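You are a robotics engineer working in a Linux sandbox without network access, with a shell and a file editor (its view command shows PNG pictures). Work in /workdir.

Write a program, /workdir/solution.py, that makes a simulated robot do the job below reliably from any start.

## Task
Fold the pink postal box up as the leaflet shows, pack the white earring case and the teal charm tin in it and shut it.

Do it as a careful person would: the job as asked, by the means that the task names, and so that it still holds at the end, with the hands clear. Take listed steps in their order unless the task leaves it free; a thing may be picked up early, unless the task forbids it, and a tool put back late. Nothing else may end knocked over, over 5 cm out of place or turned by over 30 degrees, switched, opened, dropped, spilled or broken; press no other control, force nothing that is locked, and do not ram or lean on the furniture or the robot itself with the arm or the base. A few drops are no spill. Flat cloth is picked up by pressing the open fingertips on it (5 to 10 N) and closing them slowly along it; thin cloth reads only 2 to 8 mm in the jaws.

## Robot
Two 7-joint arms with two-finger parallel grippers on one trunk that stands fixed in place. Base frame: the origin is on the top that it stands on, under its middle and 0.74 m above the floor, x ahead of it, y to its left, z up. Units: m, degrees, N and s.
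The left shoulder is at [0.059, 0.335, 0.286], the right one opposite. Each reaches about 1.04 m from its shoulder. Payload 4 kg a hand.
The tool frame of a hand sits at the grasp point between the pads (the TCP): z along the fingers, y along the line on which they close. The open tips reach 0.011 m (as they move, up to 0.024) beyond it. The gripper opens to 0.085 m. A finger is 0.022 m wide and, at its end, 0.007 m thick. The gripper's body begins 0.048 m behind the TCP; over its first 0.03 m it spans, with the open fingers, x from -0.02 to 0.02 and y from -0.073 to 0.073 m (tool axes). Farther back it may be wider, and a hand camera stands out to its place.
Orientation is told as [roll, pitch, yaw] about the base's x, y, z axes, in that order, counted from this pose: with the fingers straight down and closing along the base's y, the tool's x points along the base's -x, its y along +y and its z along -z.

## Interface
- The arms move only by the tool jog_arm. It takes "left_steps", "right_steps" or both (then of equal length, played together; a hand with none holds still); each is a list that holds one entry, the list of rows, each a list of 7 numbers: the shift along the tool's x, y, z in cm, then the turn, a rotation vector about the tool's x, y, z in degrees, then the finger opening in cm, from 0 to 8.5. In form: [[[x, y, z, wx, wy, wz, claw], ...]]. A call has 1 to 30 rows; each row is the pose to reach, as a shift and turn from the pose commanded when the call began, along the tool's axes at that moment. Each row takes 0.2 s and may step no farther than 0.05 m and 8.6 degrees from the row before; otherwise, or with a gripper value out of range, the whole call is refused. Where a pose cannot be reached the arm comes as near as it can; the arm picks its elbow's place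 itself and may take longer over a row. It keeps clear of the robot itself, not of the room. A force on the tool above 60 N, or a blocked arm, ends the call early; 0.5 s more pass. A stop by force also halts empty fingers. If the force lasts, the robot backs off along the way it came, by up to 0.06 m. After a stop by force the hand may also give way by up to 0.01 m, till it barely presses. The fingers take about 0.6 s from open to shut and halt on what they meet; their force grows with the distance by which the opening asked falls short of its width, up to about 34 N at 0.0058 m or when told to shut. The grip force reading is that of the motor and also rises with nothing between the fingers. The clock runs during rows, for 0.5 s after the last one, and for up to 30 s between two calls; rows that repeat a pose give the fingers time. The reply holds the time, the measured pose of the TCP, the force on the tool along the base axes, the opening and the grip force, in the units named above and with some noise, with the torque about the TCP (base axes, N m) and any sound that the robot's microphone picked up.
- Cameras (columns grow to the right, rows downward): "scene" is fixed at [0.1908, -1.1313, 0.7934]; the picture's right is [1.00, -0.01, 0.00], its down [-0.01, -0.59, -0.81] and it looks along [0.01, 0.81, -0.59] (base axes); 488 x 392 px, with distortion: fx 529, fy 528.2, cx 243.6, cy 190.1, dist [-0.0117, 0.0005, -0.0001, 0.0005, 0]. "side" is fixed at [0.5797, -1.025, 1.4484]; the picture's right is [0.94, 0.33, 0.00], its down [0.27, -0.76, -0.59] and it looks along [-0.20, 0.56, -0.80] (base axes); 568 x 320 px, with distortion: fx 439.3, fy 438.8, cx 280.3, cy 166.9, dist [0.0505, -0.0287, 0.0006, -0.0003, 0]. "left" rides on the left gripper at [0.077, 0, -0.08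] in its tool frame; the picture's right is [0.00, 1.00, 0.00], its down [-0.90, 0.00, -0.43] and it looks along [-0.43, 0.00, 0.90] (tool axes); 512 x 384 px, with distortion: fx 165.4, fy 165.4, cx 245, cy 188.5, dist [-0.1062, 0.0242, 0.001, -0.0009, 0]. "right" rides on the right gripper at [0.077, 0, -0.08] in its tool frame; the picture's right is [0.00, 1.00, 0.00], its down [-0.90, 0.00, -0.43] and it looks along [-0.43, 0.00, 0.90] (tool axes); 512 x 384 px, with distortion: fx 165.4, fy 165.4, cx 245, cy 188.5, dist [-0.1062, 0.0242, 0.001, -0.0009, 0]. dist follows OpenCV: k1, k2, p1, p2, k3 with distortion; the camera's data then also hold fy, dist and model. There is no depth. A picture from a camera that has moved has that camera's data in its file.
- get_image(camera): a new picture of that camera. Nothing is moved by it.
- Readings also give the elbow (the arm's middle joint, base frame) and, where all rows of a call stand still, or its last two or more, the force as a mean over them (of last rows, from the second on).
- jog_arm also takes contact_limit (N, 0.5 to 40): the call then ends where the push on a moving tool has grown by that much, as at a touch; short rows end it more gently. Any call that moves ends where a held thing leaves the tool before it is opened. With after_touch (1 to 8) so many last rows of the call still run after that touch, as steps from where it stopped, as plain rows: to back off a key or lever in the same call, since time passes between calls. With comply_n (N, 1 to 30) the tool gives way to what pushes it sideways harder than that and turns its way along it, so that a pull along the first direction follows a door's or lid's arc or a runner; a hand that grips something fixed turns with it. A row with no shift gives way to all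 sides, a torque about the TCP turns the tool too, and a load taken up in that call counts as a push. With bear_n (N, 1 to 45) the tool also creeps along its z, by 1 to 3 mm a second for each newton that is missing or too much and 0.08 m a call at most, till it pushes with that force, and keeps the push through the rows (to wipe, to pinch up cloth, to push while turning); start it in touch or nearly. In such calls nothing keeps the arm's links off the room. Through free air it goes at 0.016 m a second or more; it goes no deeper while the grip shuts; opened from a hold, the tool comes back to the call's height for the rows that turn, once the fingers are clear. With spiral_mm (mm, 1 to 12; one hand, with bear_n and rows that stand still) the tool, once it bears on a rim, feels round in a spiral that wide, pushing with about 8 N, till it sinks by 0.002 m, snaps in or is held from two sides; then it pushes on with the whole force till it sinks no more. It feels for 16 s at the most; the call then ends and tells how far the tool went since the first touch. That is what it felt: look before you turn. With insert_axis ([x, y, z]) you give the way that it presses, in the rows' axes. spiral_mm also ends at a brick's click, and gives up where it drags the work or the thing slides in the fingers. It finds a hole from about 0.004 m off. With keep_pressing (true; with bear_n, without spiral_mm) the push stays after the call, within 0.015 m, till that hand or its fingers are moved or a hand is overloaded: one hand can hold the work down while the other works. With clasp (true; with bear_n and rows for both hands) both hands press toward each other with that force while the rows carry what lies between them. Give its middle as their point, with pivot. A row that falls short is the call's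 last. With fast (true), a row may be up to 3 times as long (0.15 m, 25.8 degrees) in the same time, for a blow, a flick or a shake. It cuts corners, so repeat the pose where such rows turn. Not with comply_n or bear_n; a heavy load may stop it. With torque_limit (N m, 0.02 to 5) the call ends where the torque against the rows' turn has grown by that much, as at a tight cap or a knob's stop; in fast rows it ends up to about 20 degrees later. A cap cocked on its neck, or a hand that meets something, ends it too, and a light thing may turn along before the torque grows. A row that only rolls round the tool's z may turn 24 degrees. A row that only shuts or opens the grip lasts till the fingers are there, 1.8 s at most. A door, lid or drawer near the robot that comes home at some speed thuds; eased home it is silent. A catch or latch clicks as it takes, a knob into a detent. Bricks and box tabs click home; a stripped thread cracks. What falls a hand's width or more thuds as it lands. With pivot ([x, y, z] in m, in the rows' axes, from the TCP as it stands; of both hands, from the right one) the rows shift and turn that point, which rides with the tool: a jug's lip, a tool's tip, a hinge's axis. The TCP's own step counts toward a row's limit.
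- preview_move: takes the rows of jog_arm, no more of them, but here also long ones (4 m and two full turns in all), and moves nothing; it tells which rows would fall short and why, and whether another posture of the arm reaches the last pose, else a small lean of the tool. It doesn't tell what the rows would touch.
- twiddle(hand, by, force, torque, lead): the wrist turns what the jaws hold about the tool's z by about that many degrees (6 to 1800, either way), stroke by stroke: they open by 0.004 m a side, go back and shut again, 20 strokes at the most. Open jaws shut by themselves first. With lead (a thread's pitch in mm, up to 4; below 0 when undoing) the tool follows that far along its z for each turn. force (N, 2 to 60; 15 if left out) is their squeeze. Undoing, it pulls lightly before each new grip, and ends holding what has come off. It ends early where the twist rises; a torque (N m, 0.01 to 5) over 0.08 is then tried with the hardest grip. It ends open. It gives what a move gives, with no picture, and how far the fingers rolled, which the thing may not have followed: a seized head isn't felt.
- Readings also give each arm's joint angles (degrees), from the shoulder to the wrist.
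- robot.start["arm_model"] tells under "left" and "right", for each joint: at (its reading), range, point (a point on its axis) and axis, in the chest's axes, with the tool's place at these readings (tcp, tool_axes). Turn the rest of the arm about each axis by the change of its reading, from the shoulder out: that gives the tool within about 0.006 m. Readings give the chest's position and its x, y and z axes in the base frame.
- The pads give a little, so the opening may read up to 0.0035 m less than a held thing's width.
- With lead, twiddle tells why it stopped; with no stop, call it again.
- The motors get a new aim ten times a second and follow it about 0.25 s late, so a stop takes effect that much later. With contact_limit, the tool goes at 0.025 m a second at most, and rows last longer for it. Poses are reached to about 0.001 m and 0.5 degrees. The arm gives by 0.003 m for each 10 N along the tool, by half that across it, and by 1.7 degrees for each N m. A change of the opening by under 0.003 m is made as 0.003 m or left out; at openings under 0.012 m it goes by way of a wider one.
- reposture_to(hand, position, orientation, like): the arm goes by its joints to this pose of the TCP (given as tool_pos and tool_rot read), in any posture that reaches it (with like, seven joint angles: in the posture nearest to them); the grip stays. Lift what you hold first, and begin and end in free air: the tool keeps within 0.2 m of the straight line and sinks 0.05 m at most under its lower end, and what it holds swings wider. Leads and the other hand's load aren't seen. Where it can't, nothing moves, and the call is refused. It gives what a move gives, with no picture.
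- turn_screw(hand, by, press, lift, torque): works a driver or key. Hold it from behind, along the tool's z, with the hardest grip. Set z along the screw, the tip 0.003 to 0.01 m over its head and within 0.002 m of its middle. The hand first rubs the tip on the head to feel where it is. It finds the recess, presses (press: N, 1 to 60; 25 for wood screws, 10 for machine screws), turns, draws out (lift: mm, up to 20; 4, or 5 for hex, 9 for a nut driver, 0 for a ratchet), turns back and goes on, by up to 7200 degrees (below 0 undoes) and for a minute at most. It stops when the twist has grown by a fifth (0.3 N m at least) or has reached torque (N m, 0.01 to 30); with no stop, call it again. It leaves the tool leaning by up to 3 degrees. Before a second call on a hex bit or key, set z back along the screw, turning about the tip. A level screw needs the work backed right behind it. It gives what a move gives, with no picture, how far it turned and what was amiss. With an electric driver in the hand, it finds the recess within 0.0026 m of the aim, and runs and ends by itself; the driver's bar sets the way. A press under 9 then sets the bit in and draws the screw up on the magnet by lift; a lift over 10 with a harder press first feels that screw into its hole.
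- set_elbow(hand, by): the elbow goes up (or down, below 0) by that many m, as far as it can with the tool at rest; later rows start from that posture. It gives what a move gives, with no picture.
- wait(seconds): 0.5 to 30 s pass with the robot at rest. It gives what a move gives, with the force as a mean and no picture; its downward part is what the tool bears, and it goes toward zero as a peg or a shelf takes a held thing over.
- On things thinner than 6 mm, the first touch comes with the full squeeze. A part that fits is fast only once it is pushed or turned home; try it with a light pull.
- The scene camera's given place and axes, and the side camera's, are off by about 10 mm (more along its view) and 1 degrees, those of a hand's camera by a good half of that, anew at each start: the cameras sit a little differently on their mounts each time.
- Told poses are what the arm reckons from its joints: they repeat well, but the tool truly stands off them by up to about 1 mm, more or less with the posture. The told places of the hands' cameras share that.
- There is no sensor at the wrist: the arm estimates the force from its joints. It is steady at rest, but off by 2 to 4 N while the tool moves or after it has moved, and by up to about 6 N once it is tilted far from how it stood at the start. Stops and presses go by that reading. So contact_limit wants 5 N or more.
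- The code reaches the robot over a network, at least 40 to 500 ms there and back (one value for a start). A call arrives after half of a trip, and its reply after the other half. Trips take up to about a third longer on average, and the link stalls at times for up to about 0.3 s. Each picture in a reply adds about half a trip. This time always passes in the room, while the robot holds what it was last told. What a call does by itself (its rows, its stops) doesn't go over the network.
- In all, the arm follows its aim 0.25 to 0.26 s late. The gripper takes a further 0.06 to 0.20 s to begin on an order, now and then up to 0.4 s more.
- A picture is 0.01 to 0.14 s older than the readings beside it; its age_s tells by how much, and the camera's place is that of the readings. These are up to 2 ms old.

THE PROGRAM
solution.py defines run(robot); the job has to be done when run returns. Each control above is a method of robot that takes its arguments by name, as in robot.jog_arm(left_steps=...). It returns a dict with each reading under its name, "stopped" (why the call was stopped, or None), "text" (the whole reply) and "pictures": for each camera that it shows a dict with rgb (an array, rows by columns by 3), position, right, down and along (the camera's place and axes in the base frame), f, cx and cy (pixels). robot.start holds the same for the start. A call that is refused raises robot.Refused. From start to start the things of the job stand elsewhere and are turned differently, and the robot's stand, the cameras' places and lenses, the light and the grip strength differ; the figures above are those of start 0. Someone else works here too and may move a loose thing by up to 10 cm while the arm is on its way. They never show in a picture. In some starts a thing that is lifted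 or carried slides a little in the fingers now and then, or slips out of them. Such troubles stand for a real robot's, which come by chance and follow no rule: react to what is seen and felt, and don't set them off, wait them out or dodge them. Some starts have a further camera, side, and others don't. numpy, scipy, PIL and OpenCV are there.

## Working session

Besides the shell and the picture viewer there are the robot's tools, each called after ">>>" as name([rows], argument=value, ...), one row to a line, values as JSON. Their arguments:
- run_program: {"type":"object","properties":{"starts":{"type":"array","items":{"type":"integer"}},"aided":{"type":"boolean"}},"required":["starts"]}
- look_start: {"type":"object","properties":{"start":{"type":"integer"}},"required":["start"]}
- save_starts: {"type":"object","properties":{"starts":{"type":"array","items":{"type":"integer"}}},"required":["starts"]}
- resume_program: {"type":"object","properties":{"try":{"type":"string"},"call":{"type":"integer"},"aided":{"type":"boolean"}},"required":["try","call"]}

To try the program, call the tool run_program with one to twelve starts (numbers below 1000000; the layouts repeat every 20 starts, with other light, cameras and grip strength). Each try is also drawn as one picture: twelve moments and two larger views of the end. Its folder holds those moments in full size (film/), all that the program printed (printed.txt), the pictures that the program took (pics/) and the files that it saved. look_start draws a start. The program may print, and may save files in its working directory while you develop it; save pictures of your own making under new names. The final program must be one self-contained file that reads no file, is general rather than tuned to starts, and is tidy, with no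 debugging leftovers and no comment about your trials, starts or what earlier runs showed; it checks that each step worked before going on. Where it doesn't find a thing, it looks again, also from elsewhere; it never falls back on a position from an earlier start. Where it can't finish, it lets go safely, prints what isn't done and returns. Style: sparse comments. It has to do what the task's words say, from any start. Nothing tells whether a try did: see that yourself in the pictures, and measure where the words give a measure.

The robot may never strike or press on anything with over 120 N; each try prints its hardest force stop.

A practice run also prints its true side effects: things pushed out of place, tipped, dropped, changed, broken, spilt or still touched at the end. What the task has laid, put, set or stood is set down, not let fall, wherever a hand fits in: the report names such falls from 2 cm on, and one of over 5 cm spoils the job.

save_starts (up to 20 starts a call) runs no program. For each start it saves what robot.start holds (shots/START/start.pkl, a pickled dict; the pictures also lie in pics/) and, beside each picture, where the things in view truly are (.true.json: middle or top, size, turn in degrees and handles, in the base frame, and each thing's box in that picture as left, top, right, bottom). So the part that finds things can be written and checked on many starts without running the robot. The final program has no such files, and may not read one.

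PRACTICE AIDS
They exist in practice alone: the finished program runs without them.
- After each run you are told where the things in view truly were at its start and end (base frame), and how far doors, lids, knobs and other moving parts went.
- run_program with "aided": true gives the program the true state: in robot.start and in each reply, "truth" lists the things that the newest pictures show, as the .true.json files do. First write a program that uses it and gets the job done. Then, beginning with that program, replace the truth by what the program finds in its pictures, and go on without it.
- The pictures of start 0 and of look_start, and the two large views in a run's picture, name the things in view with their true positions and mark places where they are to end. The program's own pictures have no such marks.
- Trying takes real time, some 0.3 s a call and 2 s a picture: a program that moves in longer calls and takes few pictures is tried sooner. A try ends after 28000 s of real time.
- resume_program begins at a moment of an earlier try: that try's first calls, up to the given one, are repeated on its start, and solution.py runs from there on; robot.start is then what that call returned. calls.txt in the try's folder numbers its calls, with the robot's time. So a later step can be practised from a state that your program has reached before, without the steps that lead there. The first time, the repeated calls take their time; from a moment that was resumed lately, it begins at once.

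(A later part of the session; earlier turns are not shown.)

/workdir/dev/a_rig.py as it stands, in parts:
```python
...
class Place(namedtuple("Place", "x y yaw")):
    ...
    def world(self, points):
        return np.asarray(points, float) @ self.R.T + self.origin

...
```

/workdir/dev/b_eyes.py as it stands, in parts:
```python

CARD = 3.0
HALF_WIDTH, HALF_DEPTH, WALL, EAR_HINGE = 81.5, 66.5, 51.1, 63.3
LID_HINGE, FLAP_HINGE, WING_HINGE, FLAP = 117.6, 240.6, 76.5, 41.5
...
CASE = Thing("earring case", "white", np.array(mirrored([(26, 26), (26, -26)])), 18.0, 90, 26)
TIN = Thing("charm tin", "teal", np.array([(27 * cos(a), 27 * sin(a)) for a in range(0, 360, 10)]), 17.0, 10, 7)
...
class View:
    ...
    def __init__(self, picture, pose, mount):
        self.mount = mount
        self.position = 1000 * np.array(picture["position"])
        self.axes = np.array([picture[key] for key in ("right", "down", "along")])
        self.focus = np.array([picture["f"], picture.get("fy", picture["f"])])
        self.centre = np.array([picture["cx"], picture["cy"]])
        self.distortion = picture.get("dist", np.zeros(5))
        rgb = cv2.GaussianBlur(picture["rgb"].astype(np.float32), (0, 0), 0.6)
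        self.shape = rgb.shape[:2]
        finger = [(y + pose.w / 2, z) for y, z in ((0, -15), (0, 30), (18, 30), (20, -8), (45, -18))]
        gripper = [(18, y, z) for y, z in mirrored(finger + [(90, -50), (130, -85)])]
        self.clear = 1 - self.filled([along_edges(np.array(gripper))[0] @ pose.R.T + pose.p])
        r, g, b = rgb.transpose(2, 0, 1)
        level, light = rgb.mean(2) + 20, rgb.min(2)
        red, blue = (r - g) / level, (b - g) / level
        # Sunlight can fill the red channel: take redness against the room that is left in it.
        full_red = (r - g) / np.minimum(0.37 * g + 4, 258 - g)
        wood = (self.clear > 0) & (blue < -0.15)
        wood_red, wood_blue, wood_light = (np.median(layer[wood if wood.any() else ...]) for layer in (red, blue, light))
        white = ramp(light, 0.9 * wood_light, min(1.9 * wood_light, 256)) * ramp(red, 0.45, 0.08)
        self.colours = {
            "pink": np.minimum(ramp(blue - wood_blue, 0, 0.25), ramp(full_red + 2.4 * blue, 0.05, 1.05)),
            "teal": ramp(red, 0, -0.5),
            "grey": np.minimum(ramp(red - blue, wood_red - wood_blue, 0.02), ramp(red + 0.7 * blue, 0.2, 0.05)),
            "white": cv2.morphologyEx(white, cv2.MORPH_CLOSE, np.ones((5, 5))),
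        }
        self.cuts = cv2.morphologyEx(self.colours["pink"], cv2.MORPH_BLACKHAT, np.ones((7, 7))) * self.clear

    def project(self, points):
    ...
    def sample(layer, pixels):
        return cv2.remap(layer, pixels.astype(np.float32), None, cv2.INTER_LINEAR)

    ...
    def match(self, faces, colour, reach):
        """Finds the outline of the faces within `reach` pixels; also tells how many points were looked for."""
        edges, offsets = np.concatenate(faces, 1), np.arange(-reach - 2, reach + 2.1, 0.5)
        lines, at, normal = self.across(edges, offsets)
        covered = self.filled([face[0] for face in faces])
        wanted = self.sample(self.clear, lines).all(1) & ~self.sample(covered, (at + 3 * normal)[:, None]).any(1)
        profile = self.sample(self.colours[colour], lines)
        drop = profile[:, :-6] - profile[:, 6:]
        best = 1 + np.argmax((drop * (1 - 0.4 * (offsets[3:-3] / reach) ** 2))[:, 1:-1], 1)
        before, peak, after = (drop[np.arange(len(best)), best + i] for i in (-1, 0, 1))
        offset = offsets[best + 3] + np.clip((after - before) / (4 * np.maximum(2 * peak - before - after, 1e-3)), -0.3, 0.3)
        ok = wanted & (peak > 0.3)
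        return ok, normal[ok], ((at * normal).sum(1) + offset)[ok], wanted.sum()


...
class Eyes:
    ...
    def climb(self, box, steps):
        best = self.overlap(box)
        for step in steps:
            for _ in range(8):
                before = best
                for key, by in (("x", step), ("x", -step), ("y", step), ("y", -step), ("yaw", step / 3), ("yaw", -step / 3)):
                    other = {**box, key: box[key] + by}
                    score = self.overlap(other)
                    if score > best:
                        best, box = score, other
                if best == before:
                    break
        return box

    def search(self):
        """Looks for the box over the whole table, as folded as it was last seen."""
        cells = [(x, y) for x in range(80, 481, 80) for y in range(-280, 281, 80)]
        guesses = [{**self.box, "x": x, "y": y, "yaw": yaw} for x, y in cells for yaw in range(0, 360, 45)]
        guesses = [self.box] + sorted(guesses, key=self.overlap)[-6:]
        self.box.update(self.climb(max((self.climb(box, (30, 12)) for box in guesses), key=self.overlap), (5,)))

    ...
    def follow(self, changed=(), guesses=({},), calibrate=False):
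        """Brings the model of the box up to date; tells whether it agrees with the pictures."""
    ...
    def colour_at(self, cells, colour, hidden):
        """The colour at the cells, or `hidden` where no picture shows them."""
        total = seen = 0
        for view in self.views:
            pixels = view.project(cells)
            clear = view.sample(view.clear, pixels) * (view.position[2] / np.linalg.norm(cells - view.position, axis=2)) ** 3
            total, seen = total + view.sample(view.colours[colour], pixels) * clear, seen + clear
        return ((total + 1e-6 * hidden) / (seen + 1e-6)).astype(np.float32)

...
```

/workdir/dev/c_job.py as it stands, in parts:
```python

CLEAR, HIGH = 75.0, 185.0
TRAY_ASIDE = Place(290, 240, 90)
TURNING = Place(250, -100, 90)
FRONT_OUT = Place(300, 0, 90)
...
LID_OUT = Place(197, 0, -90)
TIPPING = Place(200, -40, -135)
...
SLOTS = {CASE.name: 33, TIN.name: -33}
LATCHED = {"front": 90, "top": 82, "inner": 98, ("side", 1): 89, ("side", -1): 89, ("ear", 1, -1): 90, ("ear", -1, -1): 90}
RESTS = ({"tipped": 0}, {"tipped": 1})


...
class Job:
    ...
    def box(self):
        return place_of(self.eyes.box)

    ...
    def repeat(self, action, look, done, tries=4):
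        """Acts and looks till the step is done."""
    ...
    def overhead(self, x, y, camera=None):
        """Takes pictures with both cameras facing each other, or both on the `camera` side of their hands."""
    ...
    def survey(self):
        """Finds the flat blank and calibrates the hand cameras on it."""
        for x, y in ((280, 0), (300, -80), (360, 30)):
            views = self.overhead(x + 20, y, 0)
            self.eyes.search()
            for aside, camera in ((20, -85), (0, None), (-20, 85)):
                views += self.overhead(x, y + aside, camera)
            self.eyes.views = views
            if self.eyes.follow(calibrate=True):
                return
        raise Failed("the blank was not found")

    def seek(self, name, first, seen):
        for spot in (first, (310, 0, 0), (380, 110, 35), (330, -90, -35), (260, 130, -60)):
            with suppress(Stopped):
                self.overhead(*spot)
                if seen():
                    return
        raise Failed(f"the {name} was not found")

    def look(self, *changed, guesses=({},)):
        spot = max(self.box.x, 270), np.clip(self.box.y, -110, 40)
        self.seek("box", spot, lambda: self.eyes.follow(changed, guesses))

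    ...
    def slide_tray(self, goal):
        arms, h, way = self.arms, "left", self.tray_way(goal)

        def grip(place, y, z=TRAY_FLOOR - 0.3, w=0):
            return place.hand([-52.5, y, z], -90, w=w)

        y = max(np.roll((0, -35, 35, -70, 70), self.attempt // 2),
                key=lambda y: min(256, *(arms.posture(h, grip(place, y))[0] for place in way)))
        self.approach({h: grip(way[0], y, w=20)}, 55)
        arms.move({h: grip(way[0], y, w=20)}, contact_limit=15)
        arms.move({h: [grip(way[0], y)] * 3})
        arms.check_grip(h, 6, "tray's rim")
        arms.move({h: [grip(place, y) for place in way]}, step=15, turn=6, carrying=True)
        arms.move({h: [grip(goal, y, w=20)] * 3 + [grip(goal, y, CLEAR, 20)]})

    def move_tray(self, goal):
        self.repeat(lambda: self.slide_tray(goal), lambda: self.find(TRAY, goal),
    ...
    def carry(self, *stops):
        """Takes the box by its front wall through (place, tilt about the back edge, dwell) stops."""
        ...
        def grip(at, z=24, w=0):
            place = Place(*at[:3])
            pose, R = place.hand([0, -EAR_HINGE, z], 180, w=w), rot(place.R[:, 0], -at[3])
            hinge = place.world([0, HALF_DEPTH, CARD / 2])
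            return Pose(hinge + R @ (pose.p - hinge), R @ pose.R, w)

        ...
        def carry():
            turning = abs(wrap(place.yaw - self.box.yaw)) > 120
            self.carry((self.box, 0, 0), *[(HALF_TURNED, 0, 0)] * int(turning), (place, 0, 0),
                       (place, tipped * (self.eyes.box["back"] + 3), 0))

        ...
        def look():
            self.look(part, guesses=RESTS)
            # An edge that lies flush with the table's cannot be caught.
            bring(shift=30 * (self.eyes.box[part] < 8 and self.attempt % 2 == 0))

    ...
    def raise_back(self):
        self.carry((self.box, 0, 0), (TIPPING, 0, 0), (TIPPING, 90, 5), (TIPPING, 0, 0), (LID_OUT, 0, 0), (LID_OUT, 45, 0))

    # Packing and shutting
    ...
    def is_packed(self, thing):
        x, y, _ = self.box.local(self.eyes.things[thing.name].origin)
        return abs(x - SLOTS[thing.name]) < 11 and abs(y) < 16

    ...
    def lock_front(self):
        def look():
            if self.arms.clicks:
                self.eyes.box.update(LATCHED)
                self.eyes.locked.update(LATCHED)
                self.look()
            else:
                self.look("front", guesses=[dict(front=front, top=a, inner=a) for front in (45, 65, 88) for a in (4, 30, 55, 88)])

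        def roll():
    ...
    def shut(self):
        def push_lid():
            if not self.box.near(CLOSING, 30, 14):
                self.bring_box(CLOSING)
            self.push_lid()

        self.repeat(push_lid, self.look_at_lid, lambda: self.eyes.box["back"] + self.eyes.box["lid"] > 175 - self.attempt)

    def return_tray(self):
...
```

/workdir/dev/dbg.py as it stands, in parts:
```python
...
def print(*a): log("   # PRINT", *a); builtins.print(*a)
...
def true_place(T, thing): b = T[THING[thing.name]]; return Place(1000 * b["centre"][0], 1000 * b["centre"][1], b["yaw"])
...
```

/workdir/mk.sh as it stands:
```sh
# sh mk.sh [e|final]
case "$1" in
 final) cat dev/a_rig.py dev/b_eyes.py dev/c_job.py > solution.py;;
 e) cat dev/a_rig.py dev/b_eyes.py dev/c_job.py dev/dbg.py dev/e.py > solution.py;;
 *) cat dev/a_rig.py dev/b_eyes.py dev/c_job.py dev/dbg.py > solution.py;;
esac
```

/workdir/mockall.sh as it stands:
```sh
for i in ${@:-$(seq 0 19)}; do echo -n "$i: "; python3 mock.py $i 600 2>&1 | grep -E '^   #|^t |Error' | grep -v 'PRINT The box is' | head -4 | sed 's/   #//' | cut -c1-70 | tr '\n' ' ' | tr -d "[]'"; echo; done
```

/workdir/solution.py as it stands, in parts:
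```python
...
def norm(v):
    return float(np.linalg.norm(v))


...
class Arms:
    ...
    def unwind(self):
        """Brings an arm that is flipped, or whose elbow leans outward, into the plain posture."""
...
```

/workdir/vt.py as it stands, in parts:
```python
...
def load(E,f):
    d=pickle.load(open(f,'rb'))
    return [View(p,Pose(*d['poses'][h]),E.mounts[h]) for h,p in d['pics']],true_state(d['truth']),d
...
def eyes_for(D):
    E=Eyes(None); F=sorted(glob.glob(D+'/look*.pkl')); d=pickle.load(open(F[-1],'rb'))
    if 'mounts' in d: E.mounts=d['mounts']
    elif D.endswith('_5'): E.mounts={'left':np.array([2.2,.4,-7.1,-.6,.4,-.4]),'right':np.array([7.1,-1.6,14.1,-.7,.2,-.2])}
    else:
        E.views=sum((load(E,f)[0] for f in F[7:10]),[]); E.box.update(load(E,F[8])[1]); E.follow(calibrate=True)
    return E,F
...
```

```bash
cd /workdir && python3 - <<'E'
import pickle,cv2,numpy as np
exec(open('vt.py').read().split("if __name__")[0])
D='runs/068_start215'; E,F=eyes_for(D); out=[]
for n,th in ((357,CASE),(383,CASE),(398,CASE),(407,TIN)):
    V,T,d=load(E,D+'/look%03d.pkl'%n); P=true_place(d['truth'],th)
    u=V[0].project(P.world([0,0,22])); im=d['pics'][0][1]['rgb']
    out.append(cv2.resize(cv2.getRectSubPix(im,(100,100),tuple(map(float,u))),None,fx=3,fy=3,interpolation=cv2.INTER_CUBIC))
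cv2.imwrite('v/m.png',np.hstack(out)[...,::-1])
E
cat shots/100/pics/*right*.true.json 2>/dev/null | python3 -c "
import json,sys
d=json.load(sys.stdin); d=d['things'] if isinstance(d,dict) else d
for x in d:
    if 'case' in x['name'] or 'tin' in x['name'] or 'inside' in x['name']: print(x)"
```

```text
{'name': 'white earring case', 'centre': [0.37, 0.164, 0.017], 'size': [0.052, 0.052, 0.018], 'yaw': -55.0, 'tilt': 0, 'foot_top_z': [0.008, 0.026], 'box': [377, 110, 410, 144]}
{'name': 'pink postal box inside', 'top': [0.286, -0.188, 0.003], 'size': [0.136, 0.096], 'yaw': 54.0}
{'name': 'teal charm tin', 'centre': [0.298, 0.114, 0.017], 'size': [0.054, 0.054, 0.017], 'yaw': -55.0, 'tilt': 0, 'foot_top_z': [0.008, 0.025], 'box': [368, 75, 401, 106]}
```

View /workdir/v/m.png

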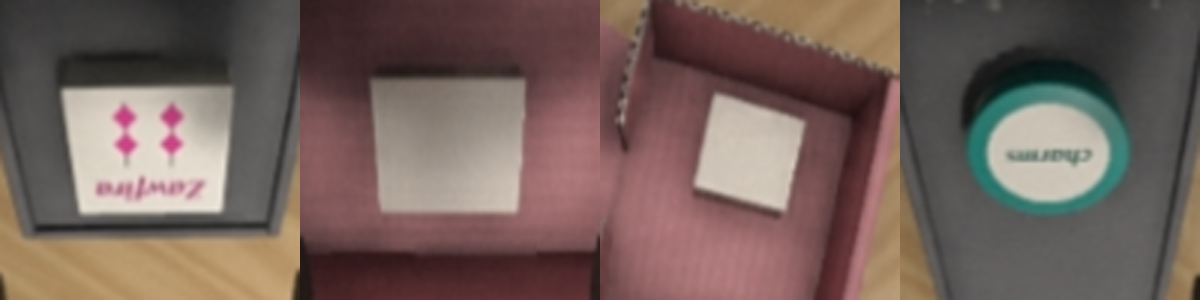

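```bash
cd /workdir && python3 - <<'E'
s=open('dev/c_job.py').read()
def rep(a,b):
    global s
    assert s.count(a)==1,a
    s=s.replace(a,b)
rep('''            views = self.overhead(x + 20, y, 0)
            self.eyes.search()
            for aside, camera in ((20, -85), (0, None), (-20, 85)):
                views += self.overhead(x, y + aside, camera)
            self.eyes.views = views
            if self.eyes.follow(calibrate=True):
                return
''','''            with suppress(Stopped):
                views = self.overhead(x + 20, y, 0)
                self.eyes.search()
                for aside, camera in ((20, -85), (0, None), (-20, 85)):
                    views += self.overhead(x, y + aside, camera)
                self.eyes.views = views
                if self.eyes.follow(calibrate=True):
                    return
''')
rep('''[grip(goal, y, CLEAR, 20)]})
''','''[grip(goal, y, CLEAR, 20)]})
        arms.unwind()
''')
rep('abs(x - SLOTS[thing.name]) < 11','abs(x - SLOTS[thing.name]) < 8')
rep('''LATCHED = {"front": 90, "top": 82, "inner": 98, ("side", 1): 89, ("side", -1): 89, ("ear", 1, -1): 90, ("ear", -1, -1): 90}
''','''LATCHED = {"front": 90, "top": 82, "inner": 98, ("side", 1): 89, ("side", -1): 89,
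           ("ear", 1, -1): 90, ("ear", -1, -1): 90}
''')
rep('''                self.look("front", guesses=[dict(front=front, top=a, inner=a) for front in (45, 65, 88) for a in (4, 30, 55, 88)])
''','''                half_rolled = [dict(front=front, top=a, inner=a) for front in (45, 65, 88) for a in (4, 30, 55, 88)]
                self.look("front", guesses=half_rolled)
''')
rep('''        self.carry((self.box, 0, 0), (TIPPING, 0, 0), (TIPPING, 90, 5), (TIPPING, 0, 0), (LID_OUT, 0, 0), (LID_OUT, 45, 0))
''','''        """Creases the back wall by tipping the box over it, and leaves the lid lying on the table."""
        self.carry((self.box, 0, 0), (TIPPING, 0, 0), (TIPPING, 90, 5), (TIPPING, 0, 0),
                   (LID_OUT, 0, 0), (LID_OUT, 45, 0))
''')
rep('''        self.repeat(push_lid, self.look_at_lid, lambda: self.eyes.box["back"] + self.eyes.box["lid"] > 175 - self.attempt)
''','''        box = self.eyes.box
        self.repeat(push_lid, self.look_at_lid, lambda: box["back"] + box["lid"] > 175 - self.attempt)
''')
rep('''CLEAR, HIGH = 75.0, 185.0
TRAY_ASIDE''','''CLEAR, HIGH = 75.0, 185.0
# Work stations in reach of both arms, to which the tray and the box are brought.
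TRAY_ASIDE''')
open('dev/c_job.py','w').write(s)
s=open('dev/b_eyes.py').read()
rep('''        offset = offsets[best + 3] + np.clip((after - before) / (4 * np.maximum(2 * peak - before - after, 1e-3)), -0.3, 0.3)
''','''        curvature = np.maximum(2 * peak - before - after, 1e-3)
        offset = offsets[best + 3] + np.clip((after - before) / (4 * curvature), -0.3, 0.3)
''')
rep('''CARD = 3.0
''','''# The box's frame: origin in the middle of its floor, y toward the lid.
CARD = 3.0
''')
open('dev/b_eyes.py','w').write(s)
E
sh mk.sh; sh mockall.sh 19 12 5; sh mk.sh final; python3 -m py_compile solution.py; python3 -m pyflakes solution.py 2>&1 | head; awk 'length>120{print FNR": "length}' solution.py; grep -n "#" solution.py; grep -n "open(\|truth\|pickle\|print(" solution.py; wc -l solution.py; cp -r dev keep/dev_069
```

```text
19: 60 fold_up+14 hands=5 73 fold_up+14 hands=5 131 roll_front+28 hands=3 194 fold_up+18 hands=4 
12: 58 fold_up+14 hands=5 71 fold_up+14 hands=5 129 roll_front+28 hands=3 192 fold_up+18 hands=4 
5: 71 fold_up+14 hands=5 83 fold_up+14 hands=5 141 roll_front+28 hands=3 204 fold_up+18 hands=4 
python3.13: No module named pyflakes
423: 121
531: 125
586: 125
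201:                # Card that gives way between the fingers reads as a lost grip.
241:                    # A hand that moves inward lets the other get away first.
301:# The box's frame: origin in the middle of its floor, y toward the lid.
420:        # Sunlight can fill the red channel: take redness against the room that is left in it.
633:# Work stations in reach of both arms, to which the tray and the box are brought.
698:    # Looking
742:    # Moving the tray and the box
850:    # Folding
874:                # The long panel slips off the very tip: prop its edge up a little first.
902:        # Creased only lightly: its spring against the front wall keeps the lid shut.
916:        # The push starts low and far out, or the side would give way instead of the ear.
922:            # The side is still loose and sags: stand it up again.
930:            # An edge that lies flush with the table's cannot be caught.
952:            # Creased by an earlier attempt: the outer finger raises the wall.
974:    # Packing and shutting
1002:        # The thing travels low and is lifted only to cross the wall.
1052:    # The steps of the job
694:                print(f"Interrupted: {stop}")
1163:            print(f"Gave up, as {trouble}. Not done: {'; '.join(name for name, _ in steps[k:])}.")
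1165:    print("The box is folded, packed and shut.")
1165 solution.py
```

```bash
cd /workdir && python3 - <<'E'
s=open('dev/b_eyes.py').read()
def rep(a,b):
    global s
    assert s.count(a)==1,a
    s=s.replace(a,b)
rep('''        wood_red, wood_blue, wood_light = (np.median(layer[wood if wood.any() else ...]) for layer in (red, blue, light))
''','''        wood_red, wood_blue, wood_light = (np.median(layer[wood] if wood.any() else layer)
                                           for layer in (red, blue, light))
''')
rep('''                for key, by in (("x", step), ("x", -step), ("y", step), ("y", -step), ("yaw", step / 3), ("yaw", -step / 3)):
                    other = {**box, key: box[key] + by}
''','''                for key, by in (("x", 1), ("x", -1), ("y", 1), ("y", -1), ("yaw", 1 / 3), ("yaw", -1 / 3)):
                    other = {**box, key: box[key] + by * step}
''')
rep('''            clear = view.sample(view.clear, pixels) * (view.position[2] / np.linalg.norm(cells - view.position, axis=2)) ** 3
''','''            steepness = view.position[2] / np.linalg.norm(cells - view.position, axis=2)
            clear = view.sample(view.clear, pixels) * steepness ** 3
''')
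open('dev/b_eyes.py','w').write(s)
s=open('dev/c_job.py').read()
rep("# Creased by an earlier attempt: the outer finger raises the wall.","# The wall is already half rolled: the outer finger raises it.")
open('dev/c_job.py','w').write(s)
E
python3 vt.py -f runs/068_start215; python3 vt.py -x runs/068_start215 | cut -c1-300; sh mk.sh final; python3 -m py_compile solution.py; rm -rf keep/dev_069; cp -r dev keep/dev_069; md5sum solution.py
```

```text
runs/068_start215 tray 10 agree 0.96 min 0.81 rms [0.7 1.3 0.5] mean [ 0.2 -0.3 -0.4]
runs/068_start215 earring case 19 agree 0.97 min 0.85 rms [0.8 0.6 0.5] mean [-0.4  0.2 -0.3]
runs/068_start215 charm tin 18 agree 0.99 min 0.89 rms [1.2 0.7 0. ] mean [-0.8  0.1  0. ]
    
runs/068_start215 box 43 agree 0.89 min 0.68 rms [1.5 0.7 0.3] mean [-0.7  0.2 -0.3]
    027 a0.68   | 340 a0.92 [-3.2 -0.1 -0.4]  | 344 a0.91 [-3.2 -0.2 -0.5]  | 369 a0.91 [-3.1 -0.3 -0.4]  | 398 a0.92 [-3.3 -0.  -0.4]  | 422 a0.87 [-3.4 -0.9  0.1] 
75aea2f3fc3552b8ce2cba9687c3c5f9  solution.py
```

>>> run_program(starts=[319,303,305,306,314,318,311,312,316,300])

```text
start 319: the program ran to its end; ended at 826 s after 421 calls; force stops 0; side effects: none; picture: runs/069_start319/film.png
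truly, at the start (base frame, m): pink postal box middle [0.253, -0.165, 0.002], turned 91.0 degrees; white earring case middle [0.246, 0.168, 0.017], turned 36.0 degrees; pink postal box inside top [0.251, -0.165, 0.003], turned 91.0 degrees; teal charm tin middle [0.297, 0.097, 0.017], turned 36.0 degrees; order board middle [0.272, 0.132, 0.006], turned 36.0 degrees; pink postal box left front ear middle [0.347, -0.271, 0.002], turned to -0.0 degrees (shut 90.0, open 0.0); pink postal box right front ear middle [0.344, -0.057, 0.002], turned to -0.0 degrees (shut 90.0, open 0.0); pink postal box inner wall middle [0.403, -0.164, 0.002], turned to -0.0 degrees (shut 90.0, open 0.0); pink postal box right side middle [0.252, -0.058, 0.002], turned to -0.0 degrees (shut 90.0, open 0.0); pink postal box wall top middle [0.374, -0.164, 0.002], turned to -0.0 degrees (shut 90.0, open 0.0); pink postal box front wall middle [0.345, -0.164, 0.002], turned to -0.0 degrees (shut 90.0, open 0.0); pink postal box left side middle [0.254, -0.272, 0.002], turned to -0.0 degrees (shut 90.0, open 0.0); pink postal box right back ear middle [0.16, -0.059, 0.002], turned to 0.0 degrees (shut 90.0, open 0.0)
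truly, at the end (base frame, m): pink postal box middle [0.24, -0.099, 0.002], turned -109.0 degrees; white earring case middle [0.229, -0.132, 0.012], turned 161.0 degrees; pink postal box inside top [0.241, -0.099, 0.003], turned -109.0 degrees; teal charm tin middle [0.251, -0.07, 0.012], turned 163.0 degrees; pink postal box left lid wing middle [0.27, -0.027, 0.032], turned to 89.5 degrees (shut 90.0, open 0.0); pink postal box left side middle [0.267, -0.022, 0.027], turned to 89.7 degrees (shut 90.0, open 0.0); pink postal box lid middle [0.247, -0.101, 0.051], turned to 94.0 degrees (shut 90.0, open 0.0); pink postal box wall top middle [0.18, -0.078, 0.053], turned to 82.3 degrees (shut 90.0, open 0.0); pink postal box left back ear middle [0.317, -0.07, 0.027], turned to 89.4 degrees (shut 90.0, open 0.0); pink postal box left front ear middle [0.197, -0.028, 0.027], turned to 89.6 degrees (shut 90.0, open 0.0); pink postal box lid flap middle [0.188, -0.081, 0.028], turned to 85.7 degrees (shut 90.0, open 0.0); pink postal box inner wall middle [0.183, -0.079, 0.028], turned to 96.8 degrees (shut 90.0, open 0.0); pink postal box back wall middle [0.304, -0.121, 0.027], turned to 87.6 degrees (shut 90.0, open 0.0); pink postal box front wall middle [0.177, -0.077, 0.027], turned to 89.5 degrees (shut 90.0, open 0.0); order board middle [0.273, 0.132, 0.006], turned 36.0 degrees; pink postal box right front ear middle [0.163, -0.127, 0.027], turned to 89.6 degrees (shut 90.0, open 0.0)
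truly, parts that move: pink postal box left front ear turns from 90 (shut) to 0 (open) degrees: -0 at the start, -26.8 to 145.2 on the way, 89.6 at the end; pink postal box right front ear turns from 90 (shut) to 0 (open) degrees: -0 at the start, -27.9 to 146.1 on the way, 89.6 at the end; pink postal box inner wall turns from 90 (shut) to 0 (open) degrees: -0 at the start, -0 to 110.8 on the way, 96.8 at the end; pink postal box right side turns from 90 (shut) to 0 (open) degrees: -0 at the start, -0 to 146.5 on the way, 89.7 at the end; pink postal box wall top turns from 90 (shut) to 0 (open) degrees: -0 at the start, -0 to 97.3 on the way, 82.3 at the end; pink postal box front wall turns from 90 (shut) to 0 (open) degrees: -0 at the start, -0 to 91.6 on the way, 89.5 at the end; pink postal box left side turns from 90 (shut) to 0 (open) degrees: -0 at the start, -0 to 145.7 on the way, 89.7 at the end; pink postal box right back ear turns from 90 (shut) to 0 (open) degrees: 0 at the start, -27.9 to 153.3 on the way, 89.5 at the end
The box is folded, packed and shut.

start 303: the program ran to its end; ended at 504 s after 266 calls; force stops 0; side effects: pb board was pushed out of place; picture: runs/069_start303/film.png
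truly, at the start (base frame, m): pink postal box middle [0.303, -0.097, 0.002], turned 107.0 degrees; white earring case middle [0.273, 0.176, 0.017], turned -78.0 degrees; pink postal box inside top [0.301, -0.097, 0.003], turned 107.0 degrees; teal charm tin middle [0.187, 0.158, 0.017], turned -78.0 degrees; pink postal box inner wall middle [0.445, -0.052, 0.002], turned to -0.0 degrees (shut 90.0, open 0.0); pink postal box wall top middle [0.418, -0.061, 0.002], turned to -0.0 degrees (shut 90.0, open 0.0); pink postal box front wall middle [0.391, -0.069, 0.002], turned to -0.0 degrees (shut 90.0, open 0.0); pink postal box left front ear middle [0.423, -0.171, 0.002], turned to -0.0 degrees (shut 90.0, open 0.0); pink postal box right front ear middle [0.359, 0.033, 0.002], turned to -0.0 degrees (shut 90.0, open 0.0); pink postal box left side middle [0.334, -0.199, 0.002], turned to -0.0 degrees (shut 90.0, open 0.0); pink postal box right side middle [0.271, 0.005, 0.002], turned to -0.0 degrees (shut 90.0, open 0.0); pink postal box back wall middle [0.214, -0.124, 0.002], turned to -0.0 degrees (shut 90.0, open 0.0); pink postal box left back ear middle [0.247, -0.226, 0.002], turned to 0.0 degrees (shut 90.0, open 0.0); pink postal box right back ear middle [0.183, -0.022, 0.002], turned to 0.0 degrees (shut 90.0, open 0.0); order board middle [0.229, 0.167, 0.006], turned -78.0 degrees
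truly, at the end (base frame, m): pink postal box middle [0.302, -0.006, 0.002], turned 91.0 degrees; white earring case middle [0.334, 0.238, 0.017], turned -90.0 degrees; pink postal box inside top [0.3, -0.006, 0.003], turned 91.0 degrees; teal charm tin middle [0.246, 0.238, 0.017], turned -90.0 degrees; pink postal box left side middle [0.304, -0.089, 0.027], turned to 86.4 degrees (shut 90.0, open 0.0); pink postal box right side middle [0.3, 0.077, 0.027], turned to 86.5 degrees (shut 90.0, open 0.0); pink postal box right front ear middle [0.367, 0.05, 0.029], turned to 84.4 degrees (shut 90.0, open 0.0); pink postal box left front ear middle [0.37, -0.058, 0.029], turned to 84.3 degrees (shut 90.0, open 0.0); pink postal box left back ear middle [0.213, -0.097, 0.027], turned to -11.6 degrees (shut 90.0, open 0.0); pink postal box inner wall middle [0.379, -0.004, 0.058], turned to 72.8 degrees (shut 90.0, open 0.0); pink postal box right back ear middle [0.209, 0.081, 0.027], turned to -11.9 degrees (shut 90.0, open 0.0); pink postal box wall top middle [0.402, -0.003, 0.044], turned to 32.1 degrees (shut 90.0, open 0.0); order board middle [0.29, 0.239, 0.006], turned -90.0 degrees; pink postal box front wall middle [0.385, -0.004, 0.021], turned to 50.2 degrees (shut 90.0, open 0.0); pink postal box back wall middle [0.21, -0.008, 0.002], turned to 0.4 degrees (shut 90.0, open 0.0); pink postal box left lid wing middle [0.122, -0.106, 0.002], turned to 0.0 degrees (shut 90.0, open 0.0)
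truly, parts that move: pink postal box inner wall turns from 90 (shut) to 0 (open) degrees: -0 at the start, -0 to 124.2 on the way, 72.8 at the end; pink postal box wall top turns from 90 (shut) to 0 (open) degrees: -0 at the start, -0 to 58.6 on the way, 32.1 at the end; pink postal box front wall turns from 90 (shut) to 0 (open) degrees: -0 at the start, -0 to 91.8 on the way, 50.2 at the end; pink postal box left front ear turns from 90 (shut) to 0 (open) degrees: -0 at the start, -26.2 to 146.1 on the way, 84.3 at the end; pink postal box right front ear turns from 90 (shut) to 0 (open) degrees: -0 at the start, -26.9 to 145.6 on the way, 84.4 at the end; pink postal box left side turns from 90 (shut) to 0 (open) degrees: -0 at the start, -0 to 145.6 on the way, 86.4 at the end; pink postal box right side turns from 90 (shut) to 0 (open) degrees: -0 at the start, -0 to 145.9 on the way, 86.5 at the end; pink postal box back wall turns from 90 (shut) to 0 (open) degrees: -0 at the start, -0 to 0.6 on the way, 0.4 at the end
Gave up, as it did not work in 4 attempts. Not done: fold and lock the front wall; fold the back ears and the back wall; fold the lid's wings and flap; pack the case and the tin; shut the lid; put the tray back and check the lid.

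start 305: the program ran to its end; ended at 913 s after 461 calls; force stops 0; side effects: none; picture: runs/069_start305/film.png
truly, at the start (base frame, m): pink postal box middle [0.084, -0.147, 0.002], turned 40.0 degrees; white earring case middle [0.319, 0.067, 0.017], turned -86.0 degrees; pink postal box inside top [0.083, -0.146, 0.003], turned 40.0 degrees; teal charm tin middle [0.231, 0.06, 0.017], turned -86.0 degrees; order board middle [0.274, 0.063, 0.006], turned -86.0 degrees
truly, at the end (base frame, m): pink postal box middle [0.146, -0.129, 0.002], turned -113.0 degrees; white earring case middle [0.133, -0.161, 0.012], turned 158.0 degrees; teal charm tin middle [0.157, -0.101, 0.012], turned 161.0 degrees; pink postal box left back ear middle [0.225, -0.105, 0.027], turned to 89.5 degrees (shut 90.0, open 0.0); pink postal box left lid wing middle [0.18, -0.06, 0.031], turned to 88.9 degrees (shut 90.0, open 0.0); pink postal box left side middle [0.177, -0.054, 0.027], turned to 89.8 degrees (shut 90.0, open 0.0); pink postal box lid middle [0.153, -0.132, 0.05], turned to 94.9 degrees (shut 90.0, open 0.0); pink postal box back wall middle [0.209, -0.155, 0.027], turned to 87.7 degrees (shut 90.0, open 0.0); order board middle [0.274, 0.062, 0.006], turned -86.0 degrees; pink postal box wall top middle [0.087, -0.105, 0.053], turned to 82.9 degrees (shut 90.0, open 0.0); pink postal box right back ear middle [0.184, -0.203, 0.027], turned to 89.5 degrees (shut 90.0, open 0.0); pink postal box lid flap middle [0.095, -0.108, 0.026], turned to 84.9 degrees (shut 90.0, open 0.0); pink postal box inner wall middle [0.091, -0.106, 0.028], turned to 96.2 degrees (shut 90.0, open 0.0); pink postal box front wall middle [0.084, -0.104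, 0.027], turned to 89.5 degrees (shut 90.0, open 0.0); pink postal box right lid wing middle [0.121, -0.203, 0.031], turned to 89.0 degrees (shut 90.0, open 0.0); pink postal box right side middle [0.115, -0.205, 0.027], turned to 89.8 degrees (shut 90.0, open 0.0)
truly, parts that move: pink postal box inner wall turns from 90 (shut) to 0 (open) degrees: -0 at the start, -0 to 110.6 on the way, 96.2 at the end; pink postal box right front ear turns from 90 (shut) to 0 (open) degrees: -0 at the start, -24.9 to 144.9 on the way, 89.6 at the end; pink postal box wall top turns from 90 (shut) to 0 (open) degrees: -0 at the start, -0 to 97.1 on the way, 82.9 at the end; pink postal box front wall turns from 90 (shut) to 0 (open) degrees: -0 at the start, -0 to 91.7 on the way, 89.5 at the end; pink postal box right side turns from 90 (shut) to 0 (open) degrees: -0 at the start, -0 to 145.1 on the way, 89.8 at the end; pink postal box right back ear turns from 90 (shut) to 0 (open) degrees: 0 at the start, -24.9 to 151.9 on the way, 89.5 at the end; pink postal box left front ear turns from 90 (shut) to 0 (open) degrees: -0 at the start, -27.3 to 145.6 on the way, 89.6 at the end; pink postal box right lid wing turns from 90 (shut) to 0 (open) degrees: 0 at the start, 0 to 151.9 on the way, 89 at the end
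The box is folded, packed and shut.

start 306: the program ran to its end; ended at 797 s after 431 calls; force stops 0; side effects: none; picture: runs/069_start306/film.png
truly, at the start (base frame, m): pink postal box middle [0.202, -0.068, 0.002], turned 114.0 degrees; white earring case middle [0.121, 0.131, 0.017], turned 126.0 degrees; pink postal box inside top [0.201, -0.069, 0.003], turned 114.0 degrees; teal charm tin middle [0.192, 0.182, 0.017], turned 126.0 degrees; pink postal box left front ear middle [0.33, -0.129, 0.002], turned to -0.0 degrees (shut 90.0, open 0.0); pink postal box inner wall middle [0.34, -0.008, 0.002], turned to -0.0 degrees (shut 90.0, open 0.0); pink postal box wall top middle [0.313, -0.019, 0.002], turned to -0.0 degrees (shut 90.0, open 0.0); pink postal box front wall middle [0.287, -0.031, 0.002], turned to -0.0 degrees (shut 90.0, open 0.0); pink postal box left side middle [0.245, -0.166, 0.002], turned to -0.0 degrees (shut 90.0, open 0.0); pink postal box right front ear middle [0.244, 0.067, 0.002], turned to -0.0 degrees (shut 90.0, open 0.0)
truly, at the end (base frame, m): pink postal box middle [0.241, -0.101, 0.002], turned -112.0 degrees; white earring case middle [0.228, -0.132, 0.012], turned -21.0 degrees; pink postal box inside top [0.243, -0.102, 0.003], turned -112.0 degrees; teal charm tin middle [0.252, -0.072, 0.012], turned -22.0 degrees; pink postal box left lid wing middle [0.273, -0.03, 0.03], turned to 88.0 degrees (shut 90.0, open 0.0); pink postal box left side middle [0.272, -0.026, 0.027], turned to 89.6 degrees (shut 90.0, open 0.0); pink postal box lid middle [0.246, -0.103, 0.049], turned to 93.0 degrees (shut 90.0, open 0.0); pink postal box wall top middle [0.182, -0.077, 0.053],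 turned to 82.6 degrees (shut 90.0, open 0.0); pink postal box left front ear middle [0.202, -0.029, 0.027], turned to 89.6 degrees (shut 90.0, open 0.0); pink postal box left back ear middle [0.32, -0.076, 0.027], turned to 89.6 degrees (shut 90.0, open 0.0); pink postal box inner wall middle [0.186, -0.079, 0.028], turned to 96.5 degrees (shut 90.0, open 0.0); pink postal box lid flap middle [0.189, -0.08, 0.025], turned to 87.2 degrees (shut 90.0, open 0.0); pink postal box front wall middle [0.179, -0.076, 0.027], turned to 89.5 degrees (shut 90.0, open 0.0); pink postal box back wall middle [0.303, -0.126, 0.027], turned to 90.0 degrees (shut 90.0, open 0.0); pink postal box right front ear middle [0.163, -0.126, 0.027], turned to 89.6 degrees (shut 90.0, open 0.0); order board middle [0.157, 0.156, 0.006], turned 126.0 degrees
truly, parts that move: pink postal box left front ear turns from 90 (shut) to 0 (open) degrees: -0 at the start, -26.5 to 144.9 on the way, 89.6 at the end; pink postal box inner wall turns from 90 (shut) to 0 (open) degrees: -0 at the start, -0 to 110.8 on the way, 96.5 at the end; pink postal box wall top turns from 90 (shut) to 0 (open) degrees: -0 at the start, -0 to 97.3 on the way, 82.6 at the end; pink postal box front wall turns from 90 (shut) to 0 (open) degrees: -0 at the start, -0.1 to 91.1 on the way, 89.5 at the end; pink postal box left side turns from 90 (shut) to 0 (open) degrees: -0 at the start, -0 to 145.7 on the way, 89.6 at the end; pink postal box right front ear turns from 90 (shut) to 0 (open) degrees: -0 at the start, -26.9 to 146.8 on the way, 89.6 at the end; pink postal box left back ear turns from 90 (shut) to 0 (open) degrees: 0 at the start, -26.5 to 154.6 on the way, 89.6 at the end; pink postal box back wall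 turns from 90 (shut) to 0 (open) degrees: -0 at the start, -0.2 to 90.5 on the way, 90 at the end
The box is folded, packed and shut.

start 314: the program ran to its end; ended at 882 s after 431 calls; force stops 0; side effects: none; picture: runs/069_start314/film.png
truly, at the start (base frame, m): pink postal box middle [0.243, -0.137, 0.002], turned 110.0 degrees; white earring case middle [0.26, 0.081, 0.017], turned -176.0 degrees; pink postal box inside top [0.242, -0.138, 0.003], turned 110.0 degrees; teal charm tin middle [0.254, 0.169, 0.017], turned -176.0 degrees; pink postal box left front ear middle [0.366, -0.207, 0.002], turned to -0.0 degrees (shut 90.0, open 0.0); order board middle [0.257, 0.126, 0.006], turned -176.0 degrees; pink postal box inner wall middle [0.384, -0.087, 0.002], turned to -0.0 degrees (shut 90.0, open 0.0); pink postal box wall top middle [0.357, -0.096, 0.002], turned to -0.0 degrees (shut 90.0, open 0.0); pink postal box front wall middle [0.33, -0.106, 0.002], turned to -0.0 degrees (shut 90.0, open 0.0); pink postal box left side middle [0.279, -0.238, 0.002], turned to -0.0 degrees (shut 90.0, open 0.0); pink postal box right front ear middle [0.294, -0.005, 0.002], turned to -0.0 degrees (shut 90.0, open 0.0); pink postal box left back ear middle [0.193, -0.269, 0.002], turned to 0.0 degrees (shut 90.0, open 0.0)
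truly, at the end (base frame, m): pink postal box middle [0.24, -0.101, 0.002], turned -114.0 degrees; white earring case middle [0.224, -0.133, 0.012], turned -24.0 degrees; pink postal box inside top [0.241, -0.102, 0.003], turned -114.0 degrees; teal charm tin middle [0.251, -0.072, 0.012], turned -20.0 degrees; pink postal box left lid wing middle [0.275, -0.033, 0.032], turned to 89.5 degrees (shut 90.0, open 0.0); pink postal box left side middle [0.273, -0.027, 0.027], turned to 89.6 degrees (shut 90.0, open 0.0); pink postal box lid middle [0.246, -0.104, 0.051], turned to 93.6 degrees (shut 90.0, open 0.0); pink postal box wall top middle [0.182, -0.076, 0.053], turned to 82.1 degrees (shut 90.0, open 0.0); pink postal box left front ear middle [0.203, -0.028, 0.027], turned to 89.6 degrees (shut 90.0, open 0.0); pink postal box left back ear middle [0.319, -0.078, 0.027], turned to 89.4 degrees (shut 90.0, open 0.0); pink postal box lid flap middle [0.189, -0.079, 0.029], turned to 86.1 degrees (shut 90.0, open 0.0); pink postal box inner wall middle [0.185, -0.077, 0.028], turned to 97.0 degrees (shut 90.0, open 0.0); pink postal box front wall middle [0.179, -0.074, 0.027], turned to 89.5 degrees (shut 90.0, open 0.0); pink postal box back wall middle [0.302, -0.129, 0.027], turned to 87.6 degrees (shut 90.0, open 0.0); order board middle [0.257, 0.126, 0.006], turned -176.0 degrees; pink postal box right front ear middle [0.16, -0.124, 0.027], turned to 89.6 degrees (shut 90.0, open 0.0)
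truly, parts that move: pink postal box left front ear turns from 90 (shut) to 0 (open) degrees: -0 at the start, -25.7 to 143.9 on the way, 89.6 at the end; pink postal box inner wall turns from 90 (shut) to 0 (open) degrees: -0 at the start, -0 to 110 on the way, 97 at the end; pink postal box wall top turns from 90 (shut) to 0 (open) degrees: -0 at the start, -0 to 97.3 on the way, 82.1 at the end; pink postal box front wall turns from 90 (shut) to 0 (open) degrees: -0 at the start, -0 to 91.6 on the way, 89.5 at the end; pink postal box left side turns from 90 (shut) to 0 (open) degrees: -0 at the start, -0 to 145.4 on the way, 89.6 at the end; pink postal box right front ear turns from 90 (shut) to 0 (open) degrees: -0 at the start, -27.8 to 144.9 on the way, 89.6 at the end; pink postal box left back ear turns from 90 (shut) to 0 (open) degrees: 0 at the start, -25.7 to 152.3 on the way, 89.4 at the end; pink postal box back wall turns from 90 (shut) to 0 (open) degrees: -0 at the start, -0.3 to 90.5 on the way, 87.6 at the end
The box is folded, packed and shut.

start 318: the program ran to its end; ended at 886 s after 430 calls; force stops 0; side effects: none; picture: runs/069_start318/film.png
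truly, at the start (base frame, m): pink postal box middle [0.295, -0.139, 0.002], turned 113.0 degrees; white earring case middle [0.275, 0.156, 0.017], turned 104.0 degrees; pink postal box inside top [0.294, -0.139, 0.003], turned 113.0 degrees; teal charm tin middle [0.361, 0.177, 0.017], turned 104.0 degrees; pink postal box left front ear middle [0.422, -0.202, 0.002], turned to -0.0 degrees (shut 90.0, open 0.0); pink postal box wall top middle [0.407, -0.092, 0.002], turned to -0.0 degrees (shut 90.0, open 0.0); pink postal box inner wall middle [0.434, -0.081, 0.002], turned to -0.0 degrees (shut 90.0, open 0.0); pink postal box front wall middle [0.381, -0.103, 0.002], turned to -0.0 degrees (shut 90.0, open 0.0); pink postal box left side middle [0.337, -0.238, 0.002], turned to -0.0 degrees (shut 90.0, open 0.0); order board middle [0.319, 0.167, 0.006], turned 104.0 degrees; pink postal box right front ear middle [0.34, -0.004, 0.002], turned to -0.0 degrees (shut 90.0, open 0.0); pink postal box right side middle [0.254, -0.04, 0.002], turned to -0.0 degrees (shut 90.0, open 0.0); pink postal box left back ear middle [0.252, -0.273, 0.002], turned to 0.0 degrees (shut 90.0, open 0.0); pink postal box back wall middle [0.21, -0.174, 0.002], turned to -0.0 degrees (shut 90.0, open 0.0); pink postal box right back ear middle [0.17, -0.075, 0.002], turned to 0.0 degrees (shut 90.0, open 0.0); pink postal box left lid wing middle [0.164, -0.297, 0.002], turned to 0.0 degrees (shut 90.0, open 0.0)
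truly, at the end (base frame, m): pink postal box middle [0.244, -0.102, 0.002], turned -113.0 degrees; white earring case middle [0.231, -0.133, 0.012], turned -21.0 degrees; pink postal box inside top [0.246, -0.103, 0.003], turned -113.0 degrees; teal charm tin middle [0.257, -0.071, 0.012], turned -22.0 degrees; pink postal box left lid wing middle [0.278, -0.032, 0.033], turned to 88.8 degrees (shut 90.0, open 0.0); pink postal box left side middle [0.275, -0.027, 0.027], turned to 89.6 degrees (shut 90.0, open 0.0); pink postal box lid middle [0.251, -0.105, 0.052], turned to 93.1 degrees (shut 90.0, open 0.0); pink postal box wall top middle [0.185, -0.078, 0.053], turned to 82.5 degrees (shut 90.0, open 0.0); pink postal box left front ear middle [0.206, -0.03, 0.027], turned to 89.6 degrees (shut 90.0, open 0.0); pink postal box left back ear middle [0.323, -0.078, 0.027], turned to 89.4 degrees (shut 90.0, open 0.0); pink postal box lid flap middle [0.193, -0.081, 0.03], turned to 86.6 degrees (shut 90.0, open 0.0); order board middle [0.319, 0.165, 0.006], turned 104.0 degrees; pink postal box inner wall middle [0.189, -0.079, 0.028], turned to 96.7 degrees (shut 90.0, open 0.0); pink postal box front wall middle [0.182, -0.077, 0.027], turned to 89.5 degrees (shut 90.0, open 0.0); pink postal box back wall middle [0.307, -0.128, 0.027], turned to 87.5 degrees (shut 90.0, open 0.0); pink postal box right front ear middle [0.165, -0.126, 0.027], turned to 89.6 degrees (shut 90.0, open 0.0)
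truly, parts that move: pink postal box left front ear turns from 90 (shut) to 0 (open) degrees: -0 at the start, -27.9 to 146.3 on the way, 89.6 at the end; pink postal box wall top turns from 90 (shut) to 0 (open) degrees: -0 at the start, -0 to 97.3 on the way, 82.5 at the end; pink postal box inner wall turns from 90 (shut) to 0 (open) degrees: -0 at the start, -0 to 109 on the way, 96.7 at the end; pink postal box front wall turns from 90 (shut) to 0 (open) degrees: -0 at the start, -0 to 91.5 on the way, 89.5 at the end; pink postal box left side turns from 90 (shut) to 0 (open) degrees: -0 at the start, -0 to 146.5 on the way, 89.6 at the end; pink postal box right front ear turns from 90 (shut) to 0 (open) degrees: -0 at the start, -23.5 to 144.3 on the way, 89.6 at the end; pink postal box right side turns from 90 (shut) to 0 (open) degrees: -0 at the start, -0 to 144.6 on the way, 89.6 at the end; pink postal box left back ear turns from 90 (shut) to 0 (open) degrees: 0 at the start, -27.9 to 152.7 on the way, 89.4 at the end
The box is folded, packed and shut.

start 311: the program ran to its end; ended at 995 s after 447 calls; force stops 0; side effects: none; picture: runs/069_start311/film.png
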